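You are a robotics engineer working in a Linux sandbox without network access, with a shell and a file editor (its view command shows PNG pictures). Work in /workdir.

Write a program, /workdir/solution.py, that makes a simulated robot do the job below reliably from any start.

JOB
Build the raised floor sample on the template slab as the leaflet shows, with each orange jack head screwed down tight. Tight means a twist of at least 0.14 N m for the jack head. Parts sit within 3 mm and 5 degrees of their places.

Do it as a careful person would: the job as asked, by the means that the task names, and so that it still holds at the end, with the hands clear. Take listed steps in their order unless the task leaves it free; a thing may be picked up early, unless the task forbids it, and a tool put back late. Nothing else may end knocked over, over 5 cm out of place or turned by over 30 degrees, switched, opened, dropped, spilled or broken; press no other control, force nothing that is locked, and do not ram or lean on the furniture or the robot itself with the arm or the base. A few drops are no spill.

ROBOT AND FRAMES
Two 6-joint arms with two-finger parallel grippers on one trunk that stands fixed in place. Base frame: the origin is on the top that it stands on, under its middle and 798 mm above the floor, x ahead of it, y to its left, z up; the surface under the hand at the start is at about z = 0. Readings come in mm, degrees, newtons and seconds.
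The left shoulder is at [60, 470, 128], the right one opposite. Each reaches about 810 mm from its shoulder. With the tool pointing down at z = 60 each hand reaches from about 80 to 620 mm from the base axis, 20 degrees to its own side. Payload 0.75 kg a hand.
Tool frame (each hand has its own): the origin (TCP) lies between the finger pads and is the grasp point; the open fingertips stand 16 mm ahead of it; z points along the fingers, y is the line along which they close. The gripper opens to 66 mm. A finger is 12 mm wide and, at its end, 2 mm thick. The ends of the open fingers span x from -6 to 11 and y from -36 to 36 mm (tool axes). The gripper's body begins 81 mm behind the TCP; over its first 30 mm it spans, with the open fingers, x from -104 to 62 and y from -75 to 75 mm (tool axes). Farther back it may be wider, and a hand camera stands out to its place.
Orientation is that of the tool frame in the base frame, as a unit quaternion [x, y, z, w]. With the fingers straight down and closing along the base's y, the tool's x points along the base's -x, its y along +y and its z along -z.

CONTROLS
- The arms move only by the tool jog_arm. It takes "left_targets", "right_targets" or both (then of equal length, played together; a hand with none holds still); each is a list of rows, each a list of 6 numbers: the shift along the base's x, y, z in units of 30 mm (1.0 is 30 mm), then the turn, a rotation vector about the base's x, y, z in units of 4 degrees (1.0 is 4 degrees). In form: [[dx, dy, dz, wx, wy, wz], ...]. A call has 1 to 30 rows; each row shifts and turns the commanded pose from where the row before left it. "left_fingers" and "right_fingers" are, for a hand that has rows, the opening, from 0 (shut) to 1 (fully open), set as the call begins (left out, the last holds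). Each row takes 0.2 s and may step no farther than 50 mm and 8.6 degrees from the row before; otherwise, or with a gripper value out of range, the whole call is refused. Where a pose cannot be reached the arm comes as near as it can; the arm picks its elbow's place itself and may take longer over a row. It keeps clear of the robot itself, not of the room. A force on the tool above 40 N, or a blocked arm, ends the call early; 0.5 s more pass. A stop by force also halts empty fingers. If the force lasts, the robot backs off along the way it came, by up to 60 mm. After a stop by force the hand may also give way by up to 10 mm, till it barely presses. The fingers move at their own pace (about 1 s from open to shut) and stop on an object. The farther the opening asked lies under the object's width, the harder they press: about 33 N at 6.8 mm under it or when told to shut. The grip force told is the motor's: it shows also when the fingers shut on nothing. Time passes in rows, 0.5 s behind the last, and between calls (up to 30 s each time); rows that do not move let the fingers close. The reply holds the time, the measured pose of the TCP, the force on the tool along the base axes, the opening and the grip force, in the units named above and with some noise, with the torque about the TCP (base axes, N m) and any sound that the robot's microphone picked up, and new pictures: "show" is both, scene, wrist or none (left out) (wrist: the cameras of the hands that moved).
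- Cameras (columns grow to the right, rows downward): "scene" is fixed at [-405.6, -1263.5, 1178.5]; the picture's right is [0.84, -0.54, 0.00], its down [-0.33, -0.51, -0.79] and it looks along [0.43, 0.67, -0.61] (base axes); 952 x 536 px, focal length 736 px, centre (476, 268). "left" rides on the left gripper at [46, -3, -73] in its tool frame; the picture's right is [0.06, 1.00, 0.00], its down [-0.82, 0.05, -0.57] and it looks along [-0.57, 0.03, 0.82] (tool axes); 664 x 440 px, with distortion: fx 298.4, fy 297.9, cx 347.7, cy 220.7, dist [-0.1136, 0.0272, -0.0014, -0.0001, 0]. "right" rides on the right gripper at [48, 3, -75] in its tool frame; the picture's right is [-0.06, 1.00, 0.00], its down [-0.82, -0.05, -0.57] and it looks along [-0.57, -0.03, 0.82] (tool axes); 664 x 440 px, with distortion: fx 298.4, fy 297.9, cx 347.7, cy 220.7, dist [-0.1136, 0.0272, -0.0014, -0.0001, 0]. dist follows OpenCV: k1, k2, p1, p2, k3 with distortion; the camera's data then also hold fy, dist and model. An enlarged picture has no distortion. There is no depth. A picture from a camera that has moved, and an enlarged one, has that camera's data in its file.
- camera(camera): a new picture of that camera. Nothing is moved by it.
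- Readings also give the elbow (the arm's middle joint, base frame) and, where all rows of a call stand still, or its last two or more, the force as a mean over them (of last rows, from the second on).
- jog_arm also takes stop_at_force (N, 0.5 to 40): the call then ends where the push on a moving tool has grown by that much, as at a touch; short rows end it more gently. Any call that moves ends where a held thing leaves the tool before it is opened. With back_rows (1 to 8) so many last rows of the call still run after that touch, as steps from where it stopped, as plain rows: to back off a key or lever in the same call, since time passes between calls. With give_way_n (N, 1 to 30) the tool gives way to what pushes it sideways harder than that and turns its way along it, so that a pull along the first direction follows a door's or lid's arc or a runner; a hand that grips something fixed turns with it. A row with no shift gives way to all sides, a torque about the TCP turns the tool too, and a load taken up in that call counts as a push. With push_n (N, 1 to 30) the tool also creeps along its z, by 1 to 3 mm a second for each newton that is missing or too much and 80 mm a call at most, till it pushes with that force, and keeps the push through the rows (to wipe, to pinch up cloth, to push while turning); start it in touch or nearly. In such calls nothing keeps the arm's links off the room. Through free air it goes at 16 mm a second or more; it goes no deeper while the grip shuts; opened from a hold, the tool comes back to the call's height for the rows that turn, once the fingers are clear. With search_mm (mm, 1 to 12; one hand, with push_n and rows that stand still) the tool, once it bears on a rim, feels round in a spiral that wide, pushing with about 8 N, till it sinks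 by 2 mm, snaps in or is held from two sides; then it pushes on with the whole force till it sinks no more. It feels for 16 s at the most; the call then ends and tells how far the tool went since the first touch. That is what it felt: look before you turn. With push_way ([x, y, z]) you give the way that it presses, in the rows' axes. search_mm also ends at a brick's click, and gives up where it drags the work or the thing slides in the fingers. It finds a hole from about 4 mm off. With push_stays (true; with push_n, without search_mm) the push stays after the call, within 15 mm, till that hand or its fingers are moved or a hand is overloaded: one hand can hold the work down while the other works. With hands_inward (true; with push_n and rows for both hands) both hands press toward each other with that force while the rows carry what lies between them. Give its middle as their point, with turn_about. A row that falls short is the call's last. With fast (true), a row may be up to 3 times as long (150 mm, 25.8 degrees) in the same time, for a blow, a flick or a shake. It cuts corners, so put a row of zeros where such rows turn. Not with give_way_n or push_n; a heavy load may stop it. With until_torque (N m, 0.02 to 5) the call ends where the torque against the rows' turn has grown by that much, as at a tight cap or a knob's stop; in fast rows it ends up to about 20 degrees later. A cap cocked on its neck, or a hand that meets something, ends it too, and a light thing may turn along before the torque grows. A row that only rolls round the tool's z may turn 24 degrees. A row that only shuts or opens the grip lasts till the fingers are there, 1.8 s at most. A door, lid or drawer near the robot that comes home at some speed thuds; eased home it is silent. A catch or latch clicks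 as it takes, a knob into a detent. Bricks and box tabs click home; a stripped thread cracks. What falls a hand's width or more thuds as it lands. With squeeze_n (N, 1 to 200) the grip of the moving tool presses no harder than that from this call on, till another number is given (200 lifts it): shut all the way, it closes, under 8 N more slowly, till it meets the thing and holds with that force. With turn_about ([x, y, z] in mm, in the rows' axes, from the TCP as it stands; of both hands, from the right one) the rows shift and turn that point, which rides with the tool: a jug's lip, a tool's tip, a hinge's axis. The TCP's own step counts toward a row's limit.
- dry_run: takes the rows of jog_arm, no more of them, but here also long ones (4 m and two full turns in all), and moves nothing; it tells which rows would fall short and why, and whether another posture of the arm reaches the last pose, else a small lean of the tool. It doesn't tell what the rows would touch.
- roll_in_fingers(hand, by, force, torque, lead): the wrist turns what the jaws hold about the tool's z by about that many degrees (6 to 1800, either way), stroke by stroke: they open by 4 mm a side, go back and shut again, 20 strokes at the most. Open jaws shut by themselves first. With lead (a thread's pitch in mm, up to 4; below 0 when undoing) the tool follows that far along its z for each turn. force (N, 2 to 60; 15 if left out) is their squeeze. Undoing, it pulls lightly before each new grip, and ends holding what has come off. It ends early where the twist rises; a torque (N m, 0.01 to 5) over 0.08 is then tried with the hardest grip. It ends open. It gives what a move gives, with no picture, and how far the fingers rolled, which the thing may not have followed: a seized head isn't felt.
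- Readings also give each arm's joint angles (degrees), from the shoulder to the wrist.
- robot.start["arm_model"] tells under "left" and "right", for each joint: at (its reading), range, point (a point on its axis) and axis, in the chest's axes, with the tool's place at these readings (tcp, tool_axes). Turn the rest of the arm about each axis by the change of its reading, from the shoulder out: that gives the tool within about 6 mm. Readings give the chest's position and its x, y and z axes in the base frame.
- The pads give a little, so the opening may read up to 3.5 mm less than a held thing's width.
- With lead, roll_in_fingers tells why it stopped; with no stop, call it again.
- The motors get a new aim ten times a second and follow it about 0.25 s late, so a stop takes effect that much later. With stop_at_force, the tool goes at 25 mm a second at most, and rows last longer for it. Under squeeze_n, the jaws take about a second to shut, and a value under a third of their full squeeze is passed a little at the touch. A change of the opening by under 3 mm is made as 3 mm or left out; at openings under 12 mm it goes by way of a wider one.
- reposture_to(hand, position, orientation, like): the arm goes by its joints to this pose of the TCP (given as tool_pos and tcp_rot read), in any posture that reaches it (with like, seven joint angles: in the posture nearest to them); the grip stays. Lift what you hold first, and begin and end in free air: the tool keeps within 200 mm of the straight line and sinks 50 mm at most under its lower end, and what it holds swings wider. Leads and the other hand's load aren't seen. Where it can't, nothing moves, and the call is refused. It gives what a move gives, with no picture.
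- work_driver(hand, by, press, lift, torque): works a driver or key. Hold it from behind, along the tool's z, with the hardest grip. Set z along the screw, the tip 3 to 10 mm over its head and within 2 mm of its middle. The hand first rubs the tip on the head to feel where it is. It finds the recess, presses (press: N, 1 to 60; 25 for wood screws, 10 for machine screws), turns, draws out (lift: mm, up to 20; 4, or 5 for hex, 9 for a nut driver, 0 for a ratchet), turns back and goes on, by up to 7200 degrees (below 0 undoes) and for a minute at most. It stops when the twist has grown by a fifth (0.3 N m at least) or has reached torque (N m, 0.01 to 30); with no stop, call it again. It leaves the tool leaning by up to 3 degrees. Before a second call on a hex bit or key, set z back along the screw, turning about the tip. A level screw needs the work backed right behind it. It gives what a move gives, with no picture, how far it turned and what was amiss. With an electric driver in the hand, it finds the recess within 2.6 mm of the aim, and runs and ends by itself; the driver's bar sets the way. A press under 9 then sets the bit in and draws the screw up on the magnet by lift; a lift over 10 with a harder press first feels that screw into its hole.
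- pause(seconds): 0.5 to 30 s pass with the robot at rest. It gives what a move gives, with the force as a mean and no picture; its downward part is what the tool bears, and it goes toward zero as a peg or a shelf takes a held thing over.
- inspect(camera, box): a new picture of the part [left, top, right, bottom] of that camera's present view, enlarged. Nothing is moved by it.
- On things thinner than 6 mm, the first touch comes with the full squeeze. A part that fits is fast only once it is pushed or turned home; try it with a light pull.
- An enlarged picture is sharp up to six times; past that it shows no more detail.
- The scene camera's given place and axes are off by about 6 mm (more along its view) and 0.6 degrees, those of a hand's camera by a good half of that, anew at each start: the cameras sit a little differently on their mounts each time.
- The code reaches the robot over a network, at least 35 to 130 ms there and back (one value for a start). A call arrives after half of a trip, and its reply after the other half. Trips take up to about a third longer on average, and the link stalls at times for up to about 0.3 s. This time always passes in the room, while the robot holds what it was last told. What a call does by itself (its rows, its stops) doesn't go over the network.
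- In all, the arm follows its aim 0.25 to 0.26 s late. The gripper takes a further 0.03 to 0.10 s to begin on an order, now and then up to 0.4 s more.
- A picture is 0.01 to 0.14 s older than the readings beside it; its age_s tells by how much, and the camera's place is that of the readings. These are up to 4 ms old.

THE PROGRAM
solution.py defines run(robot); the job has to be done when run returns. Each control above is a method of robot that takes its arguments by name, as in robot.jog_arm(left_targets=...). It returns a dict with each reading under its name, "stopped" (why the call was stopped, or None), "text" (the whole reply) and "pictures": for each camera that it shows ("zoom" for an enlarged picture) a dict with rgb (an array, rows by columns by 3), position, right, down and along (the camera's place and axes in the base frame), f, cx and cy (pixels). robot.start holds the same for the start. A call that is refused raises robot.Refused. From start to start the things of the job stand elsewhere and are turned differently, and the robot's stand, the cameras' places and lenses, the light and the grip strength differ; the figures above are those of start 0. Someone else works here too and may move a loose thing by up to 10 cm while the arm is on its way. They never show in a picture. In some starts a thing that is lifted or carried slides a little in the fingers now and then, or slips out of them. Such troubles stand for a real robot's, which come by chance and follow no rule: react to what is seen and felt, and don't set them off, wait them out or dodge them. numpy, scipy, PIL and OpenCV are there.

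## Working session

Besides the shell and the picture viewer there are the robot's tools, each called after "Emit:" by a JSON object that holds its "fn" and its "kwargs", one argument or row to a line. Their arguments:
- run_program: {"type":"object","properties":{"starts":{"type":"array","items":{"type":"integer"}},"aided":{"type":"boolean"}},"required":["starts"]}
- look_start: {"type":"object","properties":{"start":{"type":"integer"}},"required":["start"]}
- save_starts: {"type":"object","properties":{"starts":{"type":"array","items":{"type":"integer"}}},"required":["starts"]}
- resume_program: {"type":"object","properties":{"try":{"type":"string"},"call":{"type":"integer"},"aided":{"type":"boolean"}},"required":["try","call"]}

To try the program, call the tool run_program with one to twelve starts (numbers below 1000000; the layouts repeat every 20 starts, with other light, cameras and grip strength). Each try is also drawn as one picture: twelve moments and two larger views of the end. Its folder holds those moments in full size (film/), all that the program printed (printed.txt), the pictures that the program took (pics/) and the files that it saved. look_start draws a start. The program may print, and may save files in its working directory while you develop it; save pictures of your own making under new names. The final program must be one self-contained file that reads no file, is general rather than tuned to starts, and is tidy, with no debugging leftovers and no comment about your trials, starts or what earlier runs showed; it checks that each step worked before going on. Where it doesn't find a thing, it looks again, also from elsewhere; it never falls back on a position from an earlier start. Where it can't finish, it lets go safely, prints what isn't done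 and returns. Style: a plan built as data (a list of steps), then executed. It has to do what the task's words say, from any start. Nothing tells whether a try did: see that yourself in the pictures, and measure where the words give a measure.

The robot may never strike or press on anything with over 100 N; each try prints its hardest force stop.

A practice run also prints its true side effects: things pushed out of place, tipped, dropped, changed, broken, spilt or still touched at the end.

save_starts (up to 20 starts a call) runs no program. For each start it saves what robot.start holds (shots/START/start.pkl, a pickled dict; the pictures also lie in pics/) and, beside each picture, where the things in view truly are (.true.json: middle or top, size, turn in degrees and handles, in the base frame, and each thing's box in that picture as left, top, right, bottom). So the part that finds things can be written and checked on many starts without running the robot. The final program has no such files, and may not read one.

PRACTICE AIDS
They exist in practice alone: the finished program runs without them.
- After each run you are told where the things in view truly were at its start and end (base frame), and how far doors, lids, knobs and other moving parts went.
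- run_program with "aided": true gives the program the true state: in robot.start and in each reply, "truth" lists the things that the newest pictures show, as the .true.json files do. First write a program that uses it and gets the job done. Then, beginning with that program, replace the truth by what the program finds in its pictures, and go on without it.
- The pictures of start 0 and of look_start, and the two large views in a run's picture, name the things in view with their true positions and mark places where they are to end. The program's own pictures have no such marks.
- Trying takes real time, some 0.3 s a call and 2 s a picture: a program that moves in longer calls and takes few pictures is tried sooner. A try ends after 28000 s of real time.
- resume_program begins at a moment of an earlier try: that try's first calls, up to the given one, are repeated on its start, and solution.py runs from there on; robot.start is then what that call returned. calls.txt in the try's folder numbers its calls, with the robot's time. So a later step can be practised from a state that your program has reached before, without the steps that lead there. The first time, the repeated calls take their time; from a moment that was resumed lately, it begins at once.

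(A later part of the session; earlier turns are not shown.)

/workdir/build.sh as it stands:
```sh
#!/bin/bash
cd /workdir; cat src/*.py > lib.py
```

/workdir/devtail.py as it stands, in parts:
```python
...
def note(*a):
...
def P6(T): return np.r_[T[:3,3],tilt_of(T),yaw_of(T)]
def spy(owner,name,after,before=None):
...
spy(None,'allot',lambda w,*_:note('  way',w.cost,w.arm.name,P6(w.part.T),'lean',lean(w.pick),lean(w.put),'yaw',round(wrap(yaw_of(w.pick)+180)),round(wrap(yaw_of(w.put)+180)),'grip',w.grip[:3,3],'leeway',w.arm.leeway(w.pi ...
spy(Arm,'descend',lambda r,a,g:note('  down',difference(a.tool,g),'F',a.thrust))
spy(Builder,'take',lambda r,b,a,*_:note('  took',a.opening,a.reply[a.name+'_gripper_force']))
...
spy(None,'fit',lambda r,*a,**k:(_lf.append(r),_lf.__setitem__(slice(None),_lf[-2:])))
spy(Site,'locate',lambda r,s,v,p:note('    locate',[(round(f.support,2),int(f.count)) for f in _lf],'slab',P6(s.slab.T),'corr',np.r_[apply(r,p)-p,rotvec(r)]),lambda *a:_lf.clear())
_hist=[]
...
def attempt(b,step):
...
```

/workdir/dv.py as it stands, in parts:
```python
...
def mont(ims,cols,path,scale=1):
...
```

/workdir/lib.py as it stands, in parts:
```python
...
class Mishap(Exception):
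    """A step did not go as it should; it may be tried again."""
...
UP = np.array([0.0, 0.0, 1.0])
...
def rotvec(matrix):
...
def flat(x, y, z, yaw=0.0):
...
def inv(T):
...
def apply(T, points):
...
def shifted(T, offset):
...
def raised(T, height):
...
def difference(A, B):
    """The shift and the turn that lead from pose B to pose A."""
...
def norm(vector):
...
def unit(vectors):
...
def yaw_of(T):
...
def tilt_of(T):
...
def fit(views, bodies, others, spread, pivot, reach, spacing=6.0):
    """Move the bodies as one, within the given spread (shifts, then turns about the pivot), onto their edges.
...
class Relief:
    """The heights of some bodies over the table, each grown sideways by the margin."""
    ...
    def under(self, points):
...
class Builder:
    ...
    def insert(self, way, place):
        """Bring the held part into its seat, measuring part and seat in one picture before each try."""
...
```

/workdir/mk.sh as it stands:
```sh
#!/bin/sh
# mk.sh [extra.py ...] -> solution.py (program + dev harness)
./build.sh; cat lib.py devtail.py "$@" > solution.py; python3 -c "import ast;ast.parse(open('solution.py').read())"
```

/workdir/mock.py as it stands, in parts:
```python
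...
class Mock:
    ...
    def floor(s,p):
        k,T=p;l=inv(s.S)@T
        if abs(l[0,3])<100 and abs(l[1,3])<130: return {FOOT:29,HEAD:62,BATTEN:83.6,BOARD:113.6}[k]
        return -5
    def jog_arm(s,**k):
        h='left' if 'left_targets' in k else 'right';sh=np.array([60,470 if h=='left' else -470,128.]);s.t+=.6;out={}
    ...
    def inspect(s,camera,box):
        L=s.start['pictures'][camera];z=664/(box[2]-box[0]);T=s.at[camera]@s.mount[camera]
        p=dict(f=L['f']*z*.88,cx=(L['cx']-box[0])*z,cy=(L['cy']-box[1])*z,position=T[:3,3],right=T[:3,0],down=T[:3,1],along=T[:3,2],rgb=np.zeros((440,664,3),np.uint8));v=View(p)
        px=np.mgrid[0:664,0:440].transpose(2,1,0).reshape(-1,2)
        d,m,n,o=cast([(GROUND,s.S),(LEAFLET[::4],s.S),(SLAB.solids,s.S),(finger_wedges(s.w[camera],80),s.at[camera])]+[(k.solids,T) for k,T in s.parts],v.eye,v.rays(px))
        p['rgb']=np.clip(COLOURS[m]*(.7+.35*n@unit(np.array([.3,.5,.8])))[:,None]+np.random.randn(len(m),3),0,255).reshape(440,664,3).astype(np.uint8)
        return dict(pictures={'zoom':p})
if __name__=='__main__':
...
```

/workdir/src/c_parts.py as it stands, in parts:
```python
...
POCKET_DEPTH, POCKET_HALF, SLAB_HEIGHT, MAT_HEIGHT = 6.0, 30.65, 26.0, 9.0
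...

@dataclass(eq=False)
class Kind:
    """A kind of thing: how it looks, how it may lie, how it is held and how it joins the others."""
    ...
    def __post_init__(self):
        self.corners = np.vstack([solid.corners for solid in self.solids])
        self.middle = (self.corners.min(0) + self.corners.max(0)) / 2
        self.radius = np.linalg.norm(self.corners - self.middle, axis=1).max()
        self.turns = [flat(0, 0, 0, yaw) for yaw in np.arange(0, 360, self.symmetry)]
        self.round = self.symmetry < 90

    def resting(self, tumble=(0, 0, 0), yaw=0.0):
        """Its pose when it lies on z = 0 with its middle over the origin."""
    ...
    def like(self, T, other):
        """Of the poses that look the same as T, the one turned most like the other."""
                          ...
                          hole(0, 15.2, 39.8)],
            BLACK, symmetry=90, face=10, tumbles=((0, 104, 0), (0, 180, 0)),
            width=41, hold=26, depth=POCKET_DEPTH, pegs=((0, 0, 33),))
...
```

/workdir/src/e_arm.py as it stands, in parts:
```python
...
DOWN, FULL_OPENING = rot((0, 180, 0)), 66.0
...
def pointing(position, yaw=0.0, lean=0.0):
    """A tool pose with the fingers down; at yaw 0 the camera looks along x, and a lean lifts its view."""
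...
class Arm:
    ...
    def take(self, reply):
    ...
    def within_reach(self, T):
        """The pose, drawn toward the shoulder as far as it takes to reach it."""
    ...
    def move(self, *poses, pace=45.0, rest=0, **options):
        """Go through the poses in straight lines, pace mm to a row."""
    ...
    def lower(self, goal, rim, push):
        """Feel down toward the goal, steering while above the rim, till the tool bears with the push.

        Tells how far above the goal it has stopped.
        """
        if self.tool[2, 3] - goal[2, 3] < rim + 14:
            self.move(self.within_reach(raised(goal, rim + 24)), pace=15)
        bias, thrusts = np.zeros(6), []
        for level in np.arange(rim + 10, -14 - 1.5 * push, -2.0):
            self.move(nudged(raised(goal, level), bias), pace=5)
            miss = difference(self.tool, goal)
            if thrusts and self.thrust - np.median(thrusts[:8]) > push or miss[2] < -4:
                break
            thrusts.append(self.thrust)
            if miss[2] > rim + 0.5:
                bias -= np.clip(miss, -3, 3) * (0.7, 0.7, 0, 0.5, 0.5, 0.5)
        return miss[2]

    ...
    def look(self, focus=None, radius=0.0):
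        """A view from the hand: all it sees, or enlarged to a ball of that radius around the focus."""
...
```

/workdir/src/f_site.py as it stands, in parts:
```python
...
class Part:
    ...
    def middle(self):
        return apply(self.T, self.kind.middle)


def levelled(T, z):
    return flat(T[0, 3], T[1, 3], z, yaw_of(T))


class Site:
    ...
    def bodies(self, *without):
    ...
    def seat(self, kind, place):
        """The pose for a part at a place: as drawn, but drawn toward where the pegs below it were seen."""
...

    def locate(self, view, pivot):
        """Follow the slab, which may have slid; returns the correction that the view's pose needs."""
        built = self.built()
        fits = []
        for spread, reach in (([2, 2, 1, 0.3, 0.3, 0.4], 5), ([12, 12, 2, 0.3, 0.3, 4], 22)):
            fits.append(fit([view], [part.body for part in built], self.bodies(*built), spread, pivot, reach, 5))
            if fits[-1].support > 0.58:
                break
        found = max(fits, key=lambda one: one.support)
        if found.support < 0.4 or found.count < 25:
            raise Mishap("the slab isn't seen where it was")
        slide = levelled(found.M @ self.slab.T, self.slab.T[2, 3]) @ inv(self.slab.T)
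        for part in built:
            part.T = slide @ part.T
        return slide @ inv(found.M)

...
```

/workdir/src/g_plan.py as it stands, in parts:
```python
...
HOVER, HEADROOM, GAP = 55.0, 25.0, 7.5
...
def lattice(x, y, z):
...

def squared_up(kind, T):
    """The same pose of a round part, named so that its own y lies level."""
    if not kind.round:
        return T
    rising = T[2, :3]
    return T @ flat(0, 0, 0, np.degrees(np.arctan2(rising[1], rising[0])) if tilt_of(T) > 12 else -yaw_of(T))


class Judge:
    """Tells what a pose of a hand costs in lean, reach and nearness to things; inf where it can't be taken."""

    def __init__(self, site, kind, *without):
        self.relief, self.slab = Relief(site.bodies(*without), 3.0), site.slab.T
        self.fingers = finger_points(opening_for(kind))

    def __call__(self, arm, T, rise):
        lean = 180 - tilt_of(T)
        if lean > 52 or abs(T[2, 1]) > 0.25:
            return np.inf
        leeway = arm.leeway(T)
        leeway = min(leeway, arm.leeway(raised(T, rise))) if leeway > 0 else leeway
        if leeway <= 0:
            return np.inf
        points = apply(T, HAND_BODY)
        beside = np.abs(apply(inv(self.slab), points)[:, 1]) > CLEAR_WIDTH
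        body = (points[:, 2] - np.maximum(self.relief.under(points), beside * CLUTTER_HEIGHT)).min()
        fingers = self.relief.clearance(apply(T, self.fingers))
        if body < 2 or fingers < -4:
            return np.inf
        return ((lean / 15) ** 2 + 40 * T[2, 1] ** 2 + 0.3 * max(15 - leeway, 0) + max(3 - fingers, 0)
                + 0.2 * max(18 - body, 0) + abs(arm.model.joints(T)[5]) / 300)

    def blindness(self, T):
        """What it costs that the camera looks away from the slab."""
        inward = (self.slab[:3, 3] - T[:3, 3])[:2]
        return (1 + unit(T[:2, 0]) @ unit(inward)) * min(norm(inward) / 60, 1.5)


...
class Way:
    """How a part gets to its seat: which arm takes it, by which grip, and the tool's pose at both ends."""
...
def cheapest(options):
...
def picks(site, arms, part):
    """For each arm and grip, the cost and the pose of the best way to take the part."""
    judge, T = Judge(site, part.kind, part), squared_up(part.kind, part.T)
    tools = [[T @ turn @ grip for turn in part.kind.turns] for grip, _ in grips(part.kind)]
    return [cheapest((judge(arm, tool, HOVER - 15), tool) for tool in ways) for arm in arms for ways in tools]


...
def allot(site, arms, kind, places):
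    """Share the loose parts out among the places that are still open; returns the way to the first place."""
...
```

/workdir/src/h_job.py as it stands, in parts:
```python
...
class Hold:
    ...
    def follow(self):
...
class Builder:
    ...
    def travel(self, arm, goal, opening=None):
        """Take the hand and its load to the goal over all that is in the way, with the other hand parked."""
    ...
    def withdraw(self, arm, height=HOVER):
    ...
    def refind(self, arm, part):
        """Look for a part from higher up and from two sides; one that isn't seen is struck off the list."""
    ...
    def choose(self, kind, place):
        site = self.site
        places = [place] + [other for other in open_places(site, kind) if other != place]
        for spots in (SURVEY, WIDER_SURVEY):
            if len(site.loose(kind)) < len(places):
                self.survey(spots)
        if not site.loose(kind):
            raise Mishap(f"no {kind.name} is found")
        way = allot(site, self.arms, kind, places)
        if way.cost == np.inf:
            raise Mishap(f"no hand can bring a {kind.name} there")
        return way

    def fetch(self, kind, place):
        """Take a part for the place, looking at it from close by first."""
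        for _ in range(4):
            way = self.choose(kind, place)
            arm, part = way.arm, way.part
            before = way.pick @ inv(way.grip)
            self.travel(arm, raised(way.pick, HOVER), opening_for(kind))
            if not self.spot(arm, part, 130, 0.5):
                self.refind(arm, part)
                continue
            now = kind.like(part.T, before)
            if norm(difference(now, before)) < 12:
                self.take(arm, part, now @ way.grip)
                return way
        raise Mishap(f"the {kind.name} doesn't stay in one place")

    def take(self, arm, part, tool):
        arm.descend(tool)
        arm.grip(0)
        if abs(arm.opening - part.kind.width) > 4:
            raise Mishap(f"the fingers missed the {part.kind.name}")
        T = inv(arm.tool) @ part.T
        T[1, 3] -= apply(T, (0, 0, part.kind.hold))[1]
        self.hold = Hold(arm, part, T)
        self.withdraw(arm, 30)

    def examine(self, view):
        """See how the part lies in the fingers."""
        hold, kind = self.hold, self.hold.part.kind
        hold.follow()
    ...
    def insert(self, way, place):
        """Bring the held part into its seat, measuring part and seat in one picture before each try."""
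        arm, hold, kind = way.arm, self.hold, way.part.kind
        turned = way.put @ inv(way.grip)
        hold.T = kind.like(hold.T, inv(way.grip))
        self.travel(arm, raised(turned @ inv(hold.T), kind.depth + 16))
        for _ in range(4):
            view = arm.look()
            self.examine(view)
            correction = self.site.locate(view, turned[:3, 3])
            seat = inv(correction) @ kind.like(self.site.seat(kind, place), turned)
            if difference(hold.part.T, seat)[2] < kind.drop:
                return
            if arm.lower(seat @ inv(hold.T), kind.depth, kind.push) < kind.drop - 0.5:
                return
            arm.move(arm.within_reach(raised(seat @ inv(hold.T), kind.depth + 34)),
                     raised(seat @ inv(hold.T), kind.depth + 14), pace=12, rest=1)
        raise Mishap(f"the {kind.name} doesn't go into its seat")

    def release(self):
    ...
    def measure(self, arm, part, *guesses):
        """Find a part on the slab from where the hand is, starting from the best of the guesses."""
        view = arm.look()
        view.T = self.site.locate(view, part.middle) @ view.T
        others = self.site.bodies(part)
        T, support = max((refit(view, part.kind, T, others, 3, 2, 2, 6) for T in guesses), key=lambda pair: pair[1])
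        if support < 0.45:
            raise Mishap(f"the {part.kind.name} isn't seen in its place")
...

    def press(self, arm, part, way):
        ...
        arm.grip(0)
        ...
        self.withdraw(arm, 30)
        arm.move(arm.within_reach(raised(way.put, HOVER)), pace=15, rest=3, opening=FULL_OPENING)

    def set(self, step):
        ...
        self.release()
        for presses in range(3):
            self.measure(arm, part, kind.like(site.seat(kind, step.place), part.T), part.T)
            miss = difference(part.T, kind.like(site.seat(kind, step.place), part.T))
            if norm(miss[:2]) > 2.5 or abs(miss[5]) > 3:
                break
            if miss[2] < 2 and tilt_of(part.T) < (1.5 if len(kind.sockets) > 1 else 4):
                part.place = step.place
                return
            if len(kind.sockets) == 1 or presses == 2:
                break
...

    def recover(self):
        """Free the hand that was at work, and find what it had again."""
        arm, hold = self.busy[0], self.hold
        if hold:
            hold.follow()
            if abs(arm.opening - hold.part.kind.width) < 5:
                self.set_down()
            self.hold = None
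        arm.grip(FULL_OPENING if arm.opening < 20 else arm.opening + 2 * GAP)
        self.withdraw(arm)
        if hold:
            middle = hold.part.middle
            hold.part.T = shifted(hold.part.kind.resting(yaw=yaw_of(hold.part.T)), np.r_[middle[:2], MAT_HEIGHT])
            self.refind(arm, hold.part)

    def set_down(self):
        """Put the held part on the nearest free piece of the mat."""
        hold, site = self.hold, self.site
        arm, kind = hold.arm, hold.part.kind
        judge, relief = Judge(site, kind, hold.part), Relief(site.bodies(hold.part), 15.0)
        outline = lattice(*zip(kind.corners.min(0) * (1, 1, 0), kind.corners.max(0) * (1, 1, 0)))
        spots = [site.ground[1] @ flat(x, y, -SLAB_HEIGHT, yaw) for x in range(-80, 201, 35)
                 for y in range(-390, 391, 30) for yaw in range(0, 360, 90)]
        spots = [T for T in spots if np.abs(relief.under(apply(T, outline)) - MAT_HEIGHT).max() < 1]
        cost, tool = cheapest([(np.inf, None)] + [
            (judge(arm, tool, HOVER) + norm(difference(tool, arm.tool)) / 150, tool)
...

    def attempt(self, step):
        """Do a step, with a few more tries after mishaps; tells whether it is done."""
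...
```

```bash
cd /workdir && python3 - <<'EOF'
s=open('mock.py').read()
s=s.replace("        return dict(pictures={'zoom':p})","        cv2.imwrite('p%03d.png'%(len(S.LOG)+1),p['rgb'][...,::-1])\n        return dict(pictures={'zoom':p})")
open('mock.py','w').write(s)
EOF
echo "UNTIL=14;ATTEMPTS=1" > /tmp/u.py; ./mk.sh /tmp/u.py; export OMP_NUM_THREADS=1 OPENBLAS_NUM_THREADS=1; timeout 500 python3 mock.py 1; grep -A12 "STEP 13" mock/1/notes.txt | cut -c1-200; ls mock/1 | tail -5; python3 - <<'EOF'
import glob,cv2,sys
sys.path.insert(0,'/workdir')
from dv import *
mont([cv2.imread(f)[...,::-1] for f in sorted(glob.glob('/workdir/mock/1/p*.png'))[-4:]],2,'/workdir/v/m.png',.7)
EOF
```

```text
set batten at (60, 0): the slab isn't seen where it was
Not done: set batten at (60, 0); set batten at (-60, 0); set floorboard at (0, 28.5); set floorboard at (0, -28.5)
[294 t653 w54] STEP 13 set batten at (60, 0)
[294 t653 w55]   way 2.32 right [ 349.8 -225.1    8.8    0.3   -0.2] lean 5.15 5.0 yaw 0 90 grip [-13.4   0.   21.2] leeway 37.44 21.58
[297 t658 w56]    search batten 0.72(0.88) [ 350. -225.   30.] t0 | 0.72(0.88) [ 350. -225.   30.] t0
[301 t662 w56]   down [ 0.  0. -0.  0. -0.  0.] F 0
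[303 t665 w56]   took 35.5 0
[305 t668 w56]     refit batten 0.78 [-0.1  0.   0.1 -0.   0.1 -0. ]
[305 t668 w56]   held [ 0.   0.1  0.1  0.1  0.  -0. ] w 35.5
[305 t668 w56] MISHAP set batten at (60, 0): the slab isn't seen where it was [(0.88, 14)]
[305 t668 w56]   set_down
[317 t682 w57]   lower -6.0 0.0,0.0,14.0,-0.0:0 0.0,-0.0,12.0,-0.0:0 0.0,0.0,10.0,-0.0:0 -0.0,0.0,8.0,0.0:0 -0.0,-0.0,6.0,0.0:0 -0.0,-0.0,4.0,-0.0:0 0.0,0.0,2.0,-0.0:0 0.0,0.0,0.0,-0.0:0 0.0,0.0,-2.0,
[319 t684 w57]   refind
[321 t686 w58]    search batten 0.87(0.87) [ 335. -210.   25.] t0 | 0.87(0.87) [ 335. -210.   25.] t0
[321 t686 w58] MISHAP Not done: set batten at (60, 0); set batten at (-60, 0); set floorboard at (0, 28.5); set floorboard at (0, -28.5) [(0.87, 81), (0.87, 81)]
p294.png
p297.png
p305.png
p321.png
snaps.pkl
```

View /workdir/v/m.png

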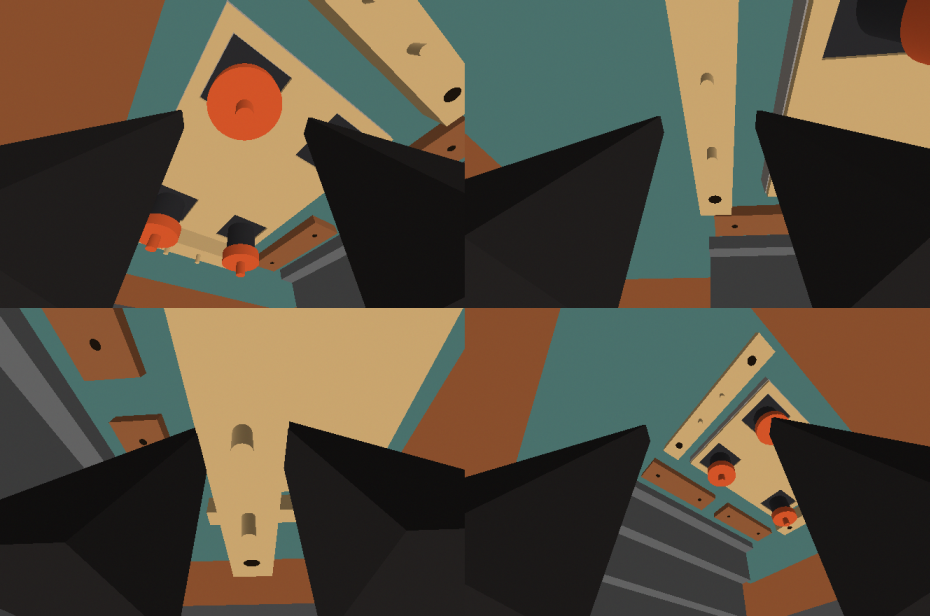

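```bash
cd /workdir && python3 - <<'EOF'
p='/workdir/src/c_parts.py';s=open(p).read()
s=s.replace("tumbles=((0, 104, 0), (0, 180, 0)),","tumbles=((0, 104, 0),),")
s=s.replace("        self.round = self.symmetry < 90\n","        self.round, self.long = self.symmetry < 90, self.symmetry > 90\n")
open(p,'w').write(s)

p='/workdir/src/f_site.py';s=open(p).read()
s=s.replace('''        return apply(self.T, self.kind.middle)

''','''        return apply(self.T, self.kind.middle)

    @property
    def toppled(self):
        return tilt_of(self.T) > 25

''',1)
s=s.replace('''    def locate(self, view, pivot):
        """Follow the slab, which may have slid; returns the correction that the view's pose needs."""
        built = self.built()
        fits = []
        for spread, reach in (([2, 2, 1, 0.3, 0.3, 0.4], 5), ([12, 12, 2, 0.3, 0.3, 4], 22)):
            fits.append(fit([view], [part.body for part in built], self.bodies(*built), spread, pivot, reach, 5))
''','''    def locate(self, view, part):
        """Follow the slab, which may have slid; returns the correction that the view's pose needs near the part."""
        built = self.built()
        marks = [other for other in built if other is not part]
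        fits = []
        for spread, reach in (([2, 2, 1, 0.3, 0.3, 0.4], 5), ([12, 12, 2, 0.3, 0.3, 4], 22)):
            fits.append(fit([view], [mark.body for mark in marks], self.bodies(*marks), spread, part.middle, reach, 5))
''')
s=s.replace('''        for part in built:
            part.T = slide @ part.T
''','''        for other in built:
            other.T = slide @ other.T
''')
open(p,'w').write(s)

p='/workdir/src/g_plan.py';s=open(p).read()
i=s.index('def squared_up');j=s.index('class Judge')
s=s[:i]+s[j:]
s=s.replace('''    judge, T = Judge(site, part.kind, part), squared_up(part.kind, part.T)
''','''    judge = Judge(site, part.kind, part)
    T = flat(*part.middle[:2], MAT_HEIGHT + 30) if part.toppled else part.T
''')
s=s.replace('''"""For each arm and grip, the cost and the pose of the best way to take the part."""''','''"""For each arm and grip, the cost and the pose of the best way to take the part, once it is upright."""''')
s+='''

def righting(site, arms, part):
    """The way to take a toppled part so that the hand can stand it up."""
    judge, grasp, axis = Judge(site, part.kind, part), apply(part.T, (0, 0, part.kind.hold)), part.T[:3, 2]
    heading = np.degrees(np.arctan2(axis[1], axis[0]))
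    tools = [pointing(grasp, heading + turn, lean) for turn in (0, 180) for lean in range(-45, 46, 5)]
    return min((Way(judge(arm, tool, HOVER - 15) + ((180 - tilt_of(inv(part.T) @ tool)) / 15) ** 2,
                    part, arm, inv(part.T) @ tool, tool) for arm in arms for tool in tools), key=lambda way: way.cost)


def setting_down(site, arm, part, held):
    """The tool's pose for putting a held part on a free piece of the mat, as upright as it can be."""
    kind, grip = part.kind, inv(held)
    judge, relief = Judge(site, kind, part), Relief(site.bodies(part), 20.0)
    outline = lattice(*zip(kind.corners.min(0) * (1, 1, 0), kind.corners.max(0) * (1, 1, 0)))
    spots = [site.ground[1] @ flat(x, y, -SLAB_HEIGHT, yaw) for x in range(-90, 201, 30)
             for y in range(-380, 381, 30) for yaw in range(0, 360, 45)]
    spots = [T for T in spots if np.abs(relief.under(apply(T, outline)) - MAT_HEIGHT).max() < 1]
    spots.sort(key=lambda T: norm(T[:3, 3] - part.middle))
    lean, hinge = 180 - tilt_of(grip), unit(np.cross(UP, grip[:3, 2]))
    options = [(np.inf, None)]
    for left in {max(lean - most, 0) for most in (30, 38, 45, 50)}:
        lying = kind.resting(hinge * left)
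        options += [(judge(arm, tool, 30) + left + norm(difference(tool, arm.tool)) / 150, tool)
                    for tool in (T @ lying @ grip for T in spots[:300])]
    return cheapest(options)
'''
open(p,'w').write(s)

p='/workdir/src/h_job.py';s=open(p).read()
s=s.replace('''@dataclass
class Hold:''','''def stepped_back(tool, kind):
    """The pose from which the camera sees the near end of a long part, too."""
    return shifted(tool, unit(tool[:3, 0] * (1, 1, 0)) * 80 * kind.long)


@dataclass
class Hold:''')
s=s.replace('''        way = allot(site, self.arms, kind, places)
        if way.cost''','''        way = allot(site, self.arms, kind, places)
        if way.part.toppled:
            way = righting(site, self.arms, way.part)
        if way.cost''')
s=s.replace('''        for _ in range(4):
            way = self.choose(kind, place)''','''        for _ in range(7):
            way = self.choose(kind, place)''')
s=s.replace('''            if norm(difference(now, before)) < 12:
                self.take(arm, part, now @ way.grip)
                return way
''','''            if norm(difference(now, before)) < 12:
                self.take(arm, part, now @ way.grip)
                if way.put is not None:
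                    return way
                self.set_down()
''')
s=s.replace('''        self.withdraw(arm, 30)

    def examine''','''        self.withdraw(arm, 30)
        if part.kind.long:
            self.examine(arm.look())

    def examine''')
i=s.index('        self.travel(arm, raised(turned @ inv(hold.T), kind.depth + 16))');j=s.index('        raise Mishap(f"the {kind.name} doesn\'t go into')
s=s[:i]+'''        aside = (self.site.slab.T[:3, 3] - turned[:3, 3]) * (1, 1, 0) * kind.long
        for _ in range(4):
            self.travel(arm, stepped_back(shifted(turned, aside + UP * (kind.depth + 16)) @ inv(hold.T), kind))
            view = arm.look()
            self.examine(view)
            correction = self.site.locate(view, hold.part)
            tool = inv(correction) @ kind.like(self.site.seat(kind, place), turned) @ inv(hold.T)
            if arm.lower(tool, kind.depth, kind.push) < kind.drop:
                return
            self.withdraw(arm, kind.depth + 30)
'''+s[j:]
s=s.replace("view.T = self.site.locate(view, part.middle) @ view.T","view.T = self.site.locate(view, part) @ view.T")
s=s.replace('''        arm.move(arm.within_reach(raised(way.put, HOVER)), pace=15, rest=3, opening=FULL_OPENING)
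''','')
s=s.replace('''        for presses in range(3):
            self.measure(''','''        for presses in range(3):
            if kind.long:
                self.travel(arm, stepped_back(raised(way.put, HOVER), kind), FULL_OPENING)
            self.measure(''')
s=s.replace("(1.5 if len(kind.sockets) > 1 else 4)","(1.5 if kind.long else 4)").replace("if len(kind.sockets) == 1 or presses == 2:","if not kind.long or presses == 2:")
i=s.index('    def recover(self)');j=s.index('    def attempt(self')
s=s[:i]+'''    def recover(self):
        """Free the hand that was at work, and find what it had again."""
        arm, hold = self.busy[0], self.hold
        if hold and abs(arm.opening - hold.part.kind.width) < 5:
            return self.set_down()
        self.hold = None
        arm.grip(FULL_OPENING if arm.opening < 20 else arm.opening + 2 * GAP)
        self.withdraw(arm)
        if hold:
            hold.follow()
            kind, middle = hold.part.kind, hold.part.middle
            hold.part.T = shifted(kind.resting(yaw=yaw_of(hold.part.T)), np.r_[middle[:2], MAT_HEIGHT])
            self.refind(arm, hold.part)

    def set_down(self):
        """Put the held part on the mat."""
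        arm, part = self.hold.arm, self.hold.part
        self.hold.follow()
        cost, tool = setting_down(self.site, arm, part, self.hold.T)
        if cost < np.inf:
            self.travel(arm, raised(tool, 20))
            arm.lower(tool, 0, 3.5)
        self.release()

'''+s[j:]
open(p,'w').write(s)

p='/workdir/src/e_arm.py';s=open(p).read()
s=s.replace('''        if self.tool[2, 3] - goal[2, 3] < rim + 14:
            self.move(self.within_reach(raised(goal, rim + 24)), pace=15)
''','''        away = difference(self.tool, goal)
        if away[2] < rim + 14 or norm(away[:2]) > 6:
            self.move(self.within_reach(raised(goal, rim + 26)), pace=20)
''')
open(p,'w').write(s)

s=open('devtail.py').read()
s=s.replace("np.r_[apply(r,p)-p,rotvec(r)]","np.r_[apply(r,p.middle)-p.middle,rotvec(r)]")
s=s.replace("spy(Arm,'descend'","spy(None,'righting',lambda w,*_:note('  righting',w.cost,w.arm.name,'lean',lean(w.pick),lean(w.grip)))\nspy(None,'setting_down',lambda r,s,a,p,h:note('  setting_down',r[0],r[1] is not None and (P6(r[1]@h),lean(r[1]))))\nspy(Arm,'descend'")
open('devtail.py','w').write(s)
s=open('mock.py').read()
s=s.replace("        return -5\n","        return 9+p[1][2,3]-apply(T,k.corners)[:,2].min() if abs(l[1,3])<420 and tilt_of(T)<30 else -5\n")
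open('mock.py','w').write(s)
EOF
./mk.sh; export OMP_NUM_THREADS=1 OPENBLAS_NUM_THREADS=1; (timeout 500 python3 mock.py 0 & timeout 500 python3 mock.py 13; wait); for s in 0 13; do grep -E "way|right[i]|setting|MISHAP|MOCK|! j|FINAL" mock/$s/notes.txt | cut -c1-180 | tail -n +5; done; grep -A40 "STEP 13" mock/0/notes.txt | grep -E "locate|refit" | cut -c1-160
```

```text
[149 t171 w40]   way 0.26 right [ 479.9 -487.7    8.8   56.8  179.2] lean 0.0 0.0 yaw 0 120 grip [ 0.  0. 27.] leeway 50.72 38.23
[149 t171 w40]   righting 16.35 right lean 10.0 46.82
[157 t181 w41]   setting_down 12.34 (array([ 314.9, -350.3,    8. ,    0. ,    0. ]), 46.82478673966605)
[169 t196 w41]   way 0.29 right [ 493.  -314.2    7.7    0.3   -0. ] lean 0.35 0.0 yaw 30 120 grip [ 0.  0. 27.] leeway 39.45 38.23
[205 t318 w44]   way 0.03 right [ 314.9 -350.3    7.8    0.     0. ] lean 0.0 0.0 yaw 30 60 grip [ 0.  0. 27.] leeway 37.62 52.25
[241 t436 w47]   way 0.25 left [309.9 476.   -2.    0.6  -0. ] lean 0.56 0.0 yaw 0 -120 grip [ 0.  0. 27.] leeway 34.62 25.22
[278 t558 w50]   way 0.18 left [425.1 423.5  -2.    0.2   0. ] lean 0.2 0.0 yaw -60 -60 grip [ 0.  0. 27.] leeway 40.89 43.08
[314 t677 w52]   way 2.31 right [ 349.9 -225.1    8.5    0.5    0. ] lean 4.94 5.0 yaw 0 90 grip [-13.4   0.   21.2] leeway 37.8 21.66
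[351 t715 w56]   way 1.84 left [305.9 174.5   8.5   0.5 167.7] lean 5.41 5.0 yaw 168 -90 grip [ 1.6  0.  21.2] leeway 24.77 22.16
[388 t757 w59]   way 5.71 left [530.1  79.4   8.5   0.2  90. ] lean 19.05 19.0 yaw -90 0 grip [-15.1   0.   23.6] leeway 16.92 27.52
[422 t791 w61]   way 1.87 right [ 530.  -140.2    8.8    0.2   90. ] lean 6.4 6.33 yaw -90 0 grip [ 5.3  0.  22.5] leeway 18.68 25.02
[459 t832 w64] FINAL jack foot [ 60.  95.  -6.   0. -90.]
[459 t832 w64] FINAL jack foot [ 60. -95.  -6.   0. 180.]
[459 t832 w64] FINAL jack foot [-60.   95.   -6.    0.1  90. ]
[459 t832 w64] FINAL jack foot [-60.  -94.9  -6.    0.1 180. ]
[459 t832 w64] FINAL batten [59.8 -0.3 48.6  0.1 90. ]
[459 t832 w64] FINAL floorboard [ -0.  -28.5  78.6   0.1 179.9]
[459 t832 w64] FINAL batten [-60.    0.1  48.6   0.1 -90. ]
[459 t832 w64] FINAL floorboard [ -0.   28.5  78.6   0.  179.8]
[459 t832 w64] FINAL jack head [-60.   95.1  14.6   0.1  64.1]
[459 t832 w64] FINAL jack head [-59.9 -95.   14.6   0.   29.4]
[459 t832 w64] FINAL jack head [ 59.9  95.2  14.6   0.1 -51. ]
[459 t832 w64] FINAL jack head [  60.   -95.1   14.6    0.  -164. ]
[149 t175 w39]   way 0.32 right [ 338.6 -557.6    6.4    0.2    0. ] lean 0.18 0.0 yaw -30 120 grip [ 0.  0. 27.] leeway 37.87 50.3
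[185 t298 w42]   way 0.05 right [ 489.9 -471.4    7.3    0.6    0. ] lean 0.6 0.0 yaw 0 60 grip [ 0.  0. 27.] leeway 44.36 50.7
[221 t417 w45]   way 4.84 left [527.3 222.8   7.4   0.4  -0. ] lean 22.26 22.5 yaw -30 -90 grip [ 0.  0. 27.] leeway 26.42 18.57
[259 t544 w47]   way 0.79 left [292.1 322.8  -1.7   0.5  -0. ] lean 7.99 7.5 yaw -90 -60 grip [ 0.  0. 27.] leeway 31.24 27.77
[296 t667 w50]   way 9.67 right [350.   64.6   8.6   0.6  -0.3] lean 19.58 20.0 yaw 0 90 grip [-14.5   0.   21.4] leeway 11.78 47.09
[333 t707 w53]   way 4.63 right [ 349.8 -325.     8.6    0.2   -0.1] lean 10.07 10.0 yaw 0 90 grip [-13.7   0.   21.3] leeway 27.67 47.11
[369 t744 w56]   way 14.97 right [530.1 -20.7   8.6   0.2  89.8] lean 25.22 25.33 yaw 90 0 grip [-31.5   0.   23.6] leeway 10.29 51.5
[403 t778 w59]   way 0.92 right [ 530.1 -240.1    8.3    0.2   90.1] lean 0.17 0.0 yaw 90 0 grip [ 4.  0. 23.] leeway 27.04 45.96
[439 t816 w61] FINAL jack foot [-60.  95.  -6.   0.  90.]
[439 t816 w61] FINAL jack foot [-60.  -94.9  -6.    0.1   0. ]
[439 t816 w61] FINAL jack foot [  60.   95.   -6.    0. -180.]
[439 t816 w61] FINAL jack foot [ 60.  -94.9  -6.    0.1   0. ]
[439 t816 w61] FINAL batten [-60.   -0.3  48.6   0.1  90. ]
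[439 t816 w61] FINAL floorboard [ -0.  -28.6  78.6   0.1   0. ]
[439 t816 w61] FINAL batten [59.9 -0.2 48.6  0.1 90. ]
[439 t816 w61] FINAL floorboard [ 0.1 28.3 78.6  0.1  0. ]
[439 t816 w61] FINAL jack head [ 60.   95.1  14.6   0.1 144. ]
[439 t816 w61] FINAL jack head [-60.  -95.   14.6   0.  155. ]
[439 t816 w61] FINAL jack head [ -60.    95.1   14.6    0.1 -108. ]
[439 t816 w61] FINAL jack head [ 60.  -95.1  14.6   0.1  13. ]
[324 t689 w54]     refit batten 0.87 [-0.1  0.2  0.1  0.4 -0.   0. ]
[326 t693 w55]     refit batten 0.83 [-0.  -0.1  0.   0.   0.   0. ]
[326 t693 w55]     locate [(0.79, 144)] slab [344.8 -30.2  35.    0.    0. ] corr [ 0.   0.1 -0.2 -0.1  0.  -0. ]
[351 t715 w55]     locate [(0.82, 183)] slab [344.8 -30.2  35.    0.    0. ] corr [ 0.   0.  -0.3 -0.   0.  -0. ]
[351 t715 w55]     refit batten 0.7 [-0.1 -0.1 -0.4  0.1  0.1 -0. ]
[351 t715 w56]     refit batten 0.7 [-0.  -0.  -0.4  0.   0.1 -0. ]
[361 t730 w57]     refit batten 0.87 [ 0.1 -0.   0.  -0.   0.   0. ]
[363 t734 w58]     refit batten 0.84 [-0. -0.  0.  0.  0. -0.]
[363 t734 w58]     locate [(0.81, 178)] slab [344.9 -30.3  35.    0.    0. ] corr [ 0.1 -0.1 -0.2  0.1  0.1  0. ]
[388 t757 w58]     locate [(0.84, 213)] slab [344.9 -30.3  35.    0.    0. ] corr [-0.  -0.1 -0.2  0.  -0.  -0. ]
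[388 t757 w58]     refit batten 0.67 [-0.   0.1 -0.1 -0.1 -0.2  0. ]
[388 t757 w59]     refit batten 0.67 [ 0.   0.  -0.2  0.  -0.1  0. ]
[397 t766 w60]     refit floorboard 0.84 [ 0.   0.1  0.  -0.   0.1  0. ]
[399 t770 w60]     refit floorboard 0.85 [-0.  0.  0.  0. -0.  0.]
[399 t770 w61]     locate [(0.83, 180)] slab [344.9 -30.3  35.    0.   -0. ] corr [-0.1 -0.1 -0.2  0.  -0.1 -0. ]
```

```bash
cd /workdir && ls && cat mk.sh build.sh && wc -l src/* && cat devtail.py
```

```text
build.sh
cal003.pkl
cal006.pkl
devhead.py
devtail.py
dv.py
kin_probe.py
lib.py
loc0.pkl
mk.sh
mock
mock.py
pics
probe_lib.py
runs
shots
sight.pkl
solution.py
src
src_old
start0
t1.py
t10.py
t11.py
t12.py
t13.py
t14.py
t15.py
t16.py
t17.py
t18.py
t19.py
t2.py
t20.py
t21.py
t22.py
t3.py
t4.py
t5.py
t6.py
t7.py
t8.py
t9.py
v
x0.py
x1.py
x2.py
x3.py
x4.py
x5.py
#!/bin/sh
# mk.sh [extra.py ...] -> solution.py (program + dev harness)
./build.sh; cat lib.py devtail.py "$@" > solution.py; python3 -c "import ast;ast.parse(open('solution.py').read())"
#!/bin/bash
cd /workdir; cat src/*.py > lib.py
   95 src/a_geom.py
  103 src/b_solid.py
   98 src/c_parts.py
  169 src/d_fit.py
  141 src/d_search.py
  236 src/e_arm.py
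   89 src/f_site.py
  136 src/g_plan.py
  380 src/h_job.py
 1447 total


# ================= dev harness
import time as wall, pickle, base64, zlib, traceback, sys
np.set_printoptions(suppress=True,precision=1,linewidth=220)
LOG=[];_f=None;MAXCALLS=1800;MAXWALL=5000;MAXSTOPS=10;STOPS=[];T0=wall.time();NOW=[0.];RESUME=None;UNTIL=99;BASE=0
class Watchdog(BaseException): pass
def note(*a):
    global _f
    if _f is None: _f=open('notes.txt','w')
    print('[%d t%.0f w%.0f]'%(BASE+len(LOG),NOW[0],wall.time()-T0),*[round(float(x),2) if isinstance(x,(float,np.floating)) else x for x in a],file=_f,flush=True)
class Logged:
    def __init__(s,robot): s._r=robot;s.start=robot.start;s.Refused=robot.Refused
    def __getattr__(s,name):
        f=getattr(s._r,name)
        def call(**k):
            if len(LOG)>MAXCALLS or len(STOPS)>MAXSTOPS or wall.time()-T0>MAXWALL: raise Watchdog()
            w=wall.time();r=f(**k);NOW[0]=r.get('time_s',NOW[0])
            if 'force' in str(r.get('stopped')): STOPS.append(1)
            d={a:b for a,b in r.items() if a not in('pictures','arm_model')};d['wall']=wall.time()-w
            LOG.append((BASE+len(LOG)+1,name,k,d,{c:{a:b for a,b in p.items() if a!='rgb'} for c,p in r.get('pictures',{}).items()}))
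            e={k:v for k,v in r.items() if k not in('stopped','text','time_s','pictures','truth','chest position','chest axes') and not k.startswith(('left_','right_')) and 'allow a turn' not in k}
            if r.get('stopped') or e: note('   !',name,r.get('stopped'),e)
            return r
        return call
def P6(T): return np.r_[T[:3,3],tilt_of(T),yaw_of(T)]
def spy(owner,name,after,before=None):
    f=getattr(owner,name) if owner else globals()[name]
    def g(*a,**k):
        if before: before(*a,**k)
        r=f(*a,**k)
        if after: after(r,*a,**k)
        return r
    setattr(owner,name,g) if owner else globals().__setitem__(name,g)
def lean(T): return 180-tilt_of(T)
spy(Arm,'sight_slab',lambda r,a,*_:note('  slab',a.name,r[1].support,int(r[1].count)))
spy(Arm,'sight_fingers',lambda r,a,*_:note('  fingers',r.support,difference(r.M,np.eye(4))[:3]))
spy(Builder,'gauge',lambda r,b,*_:[note('cal',a.name,a.model.values,'chi',float((a.calibrate(b.site.slab.T)**2).sum()),'slab',P6(b.site.slab.T)) for a in b.arms])
spy(Builder,'survey',lambda r,b,*_:[note('  has',p.kind.name,P6(p.T)) for p in b.site.parts if p.place is None])
spy(Site,'search',lambda r,s,v,k,*_:note('   search',k.name,' | '.join('%.2f(%.2f) %s t%d'%(f.score,f.support,f.middle.round(),tilt_of(f.T)) for f in r if f.score>.45)))
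spy(None,'allot',lambda w,*_:note('  way',w.cost,w.arm.name,P6(w.part.T),'lean',lean(w.pick),lean(w.put),'yaw',round(wrap(yaw_of(w.pick)+180)),round(wrap(yaw_of(w.put)+180)),'grip',w.grip[:3,3],'leeway',w.arm.leeway(w.pick),w.arm.leeway(w.put)))
spy(None,'righting',lambda w,*_:note('  righting',w.cost,w.arm.name,'lean',lean(w.pick),lean(w.grip)))
spy(None,'setting_down',lambda r,s,a,p,h:note('  setting_down',r[0],r[1] is not None and (P6(r[1]@h),lean(r[1]))))
spy(Arm,'descend',lambda r,a,g:note('  down',difference(a.tool,g),'F',a.thrust))
spy(Builder,'take',lambda r,b,a,*_:note('  took',a.opening,a.reply[a.name+'_gripper_force']))
_ex=[0]
spy(Builder,'examine',lambda r,b,v:note('  held',difference(inv(_ex[0])@b.hold.T,np.eye(4)),'w',b.hold.arm.opening),lambda b,v:_ex.__setitem__(0,b.hold.T))
_in=[0]
spy(None,'refit',lambda r,v,k,T,*_:_in[0] or note('    refit',k.name,r[1],difference(r[0],T)))
spy(None,'search',lambda *a,**k:_in.__setitem__(0,0),lambda *a,**k:_in.__setitem__(0,1))
_lf=[]
spy(None,'fit',lambda r,*a,**k:(_lf.append(r),_lf.__setitem__(slice(None),_lf[-2:])))
spy(Site,'locate',lambda r,s,v,p:note('    locate',[(round(f.support,2),int(f.count)) for f in _lf],'slab',P6(s.slab.T),'corr',np.r_[apply(r,p.middle)-p.middle,rotvec(r)]),lambda *a:_lf.clear())
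_hist=[]
spy(Arm,'jog',lambda r,a,*_,**k:_hist.append((a.tool,a.thrust)))
spy(Arm,'lower',lambda r,a,g,*_:note('  lower',r,' '.join('%.1f,%.1f,%.1f,%.1f:%.0f'%(*difference(T,g)[[0,1,2,5]],F) for T,F in _hist[-14:])),lambda *a:_hist.clear())
spy(Builder,'measure',lambda r,b,a,p,*g:note('  measured',p.kind.name,P6(inv(b.site.slab.T)@p.T)))
spy(Builder,'press',None,lambda *a:note('  press'))
spy(Builder,'set_down',None,lambda *a:note('  set_down'))
spy(Builder,'refind',None,lambda *a:note('  refind'))
def print(*a,_p=print,**k):
    if 'file' not in k: note('MISHAP',*a,[(round(f.support,2),int(f.count)) for f in _lf])
    _p(*a,**k)
def snapshot(b):
    return dict(arms=[(a.model.values,a.mount,a.aim,a.gains,{k:v for k,v in a.lens.items() if k!='rgb'}) for a in b.arms],busy=[b.arms.index(a) for a in b.busy],
                ground=b.site.ground[1],slab=b.site.slab.T,parts=[(LAYERS.index(p.kind),p.T,p.place) for p in b.site.parts],call=BASE+len(LOG))
def restore(b,s):
    for a,(v,m,aim,g,lens) in zip(b.arms,s['arms']): a.mount=m;a.model=Calibration(v,a.shoulder,m);a.aim=aim;a.gains=g
    b.busy=[b.arms[i] for i in s['busy']];b.site=Site(s['ground']);b.site.slab.T=s['slab'];b.site.parts=[Part(LAYERS[k],T,pl) for k,T,pl in s['parts']]
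SNAPS={};_attempt=Builder.attempt
def attempt(b,step):
    global BASE
    i=[s is step for s in PLAN].index(True)
    if RESUME:
        if i<RESUME['step']: return True
        if i==RESUME['step']: restore(b,RESUME);BASE=RESUME['call']
    if i>=UNTIL: return True
    if b.site: SNAPS[i]=dict(snapshot(b),step=i)
    note('STEP',i,step);return _attempt(b,step)
Builder.attempt=attempt
_run=run
def run(robot):
    if RESUME:
        robot.start['pictures']={n:dict(a[4],rgb=np.zeros((440,664,3),np.uint8)) for n,a in zip(('right','left'),RESUME['arms'])}
    try: _run(Logged(robot))
    except BaseException: print(traceback.format_exc()[-700:])
    finally:
        note('END');pickle.dump(LOG,open('log.pkl','wb'));pickle.dump(SNAPS,open('snaps.pkl','wb'))
```

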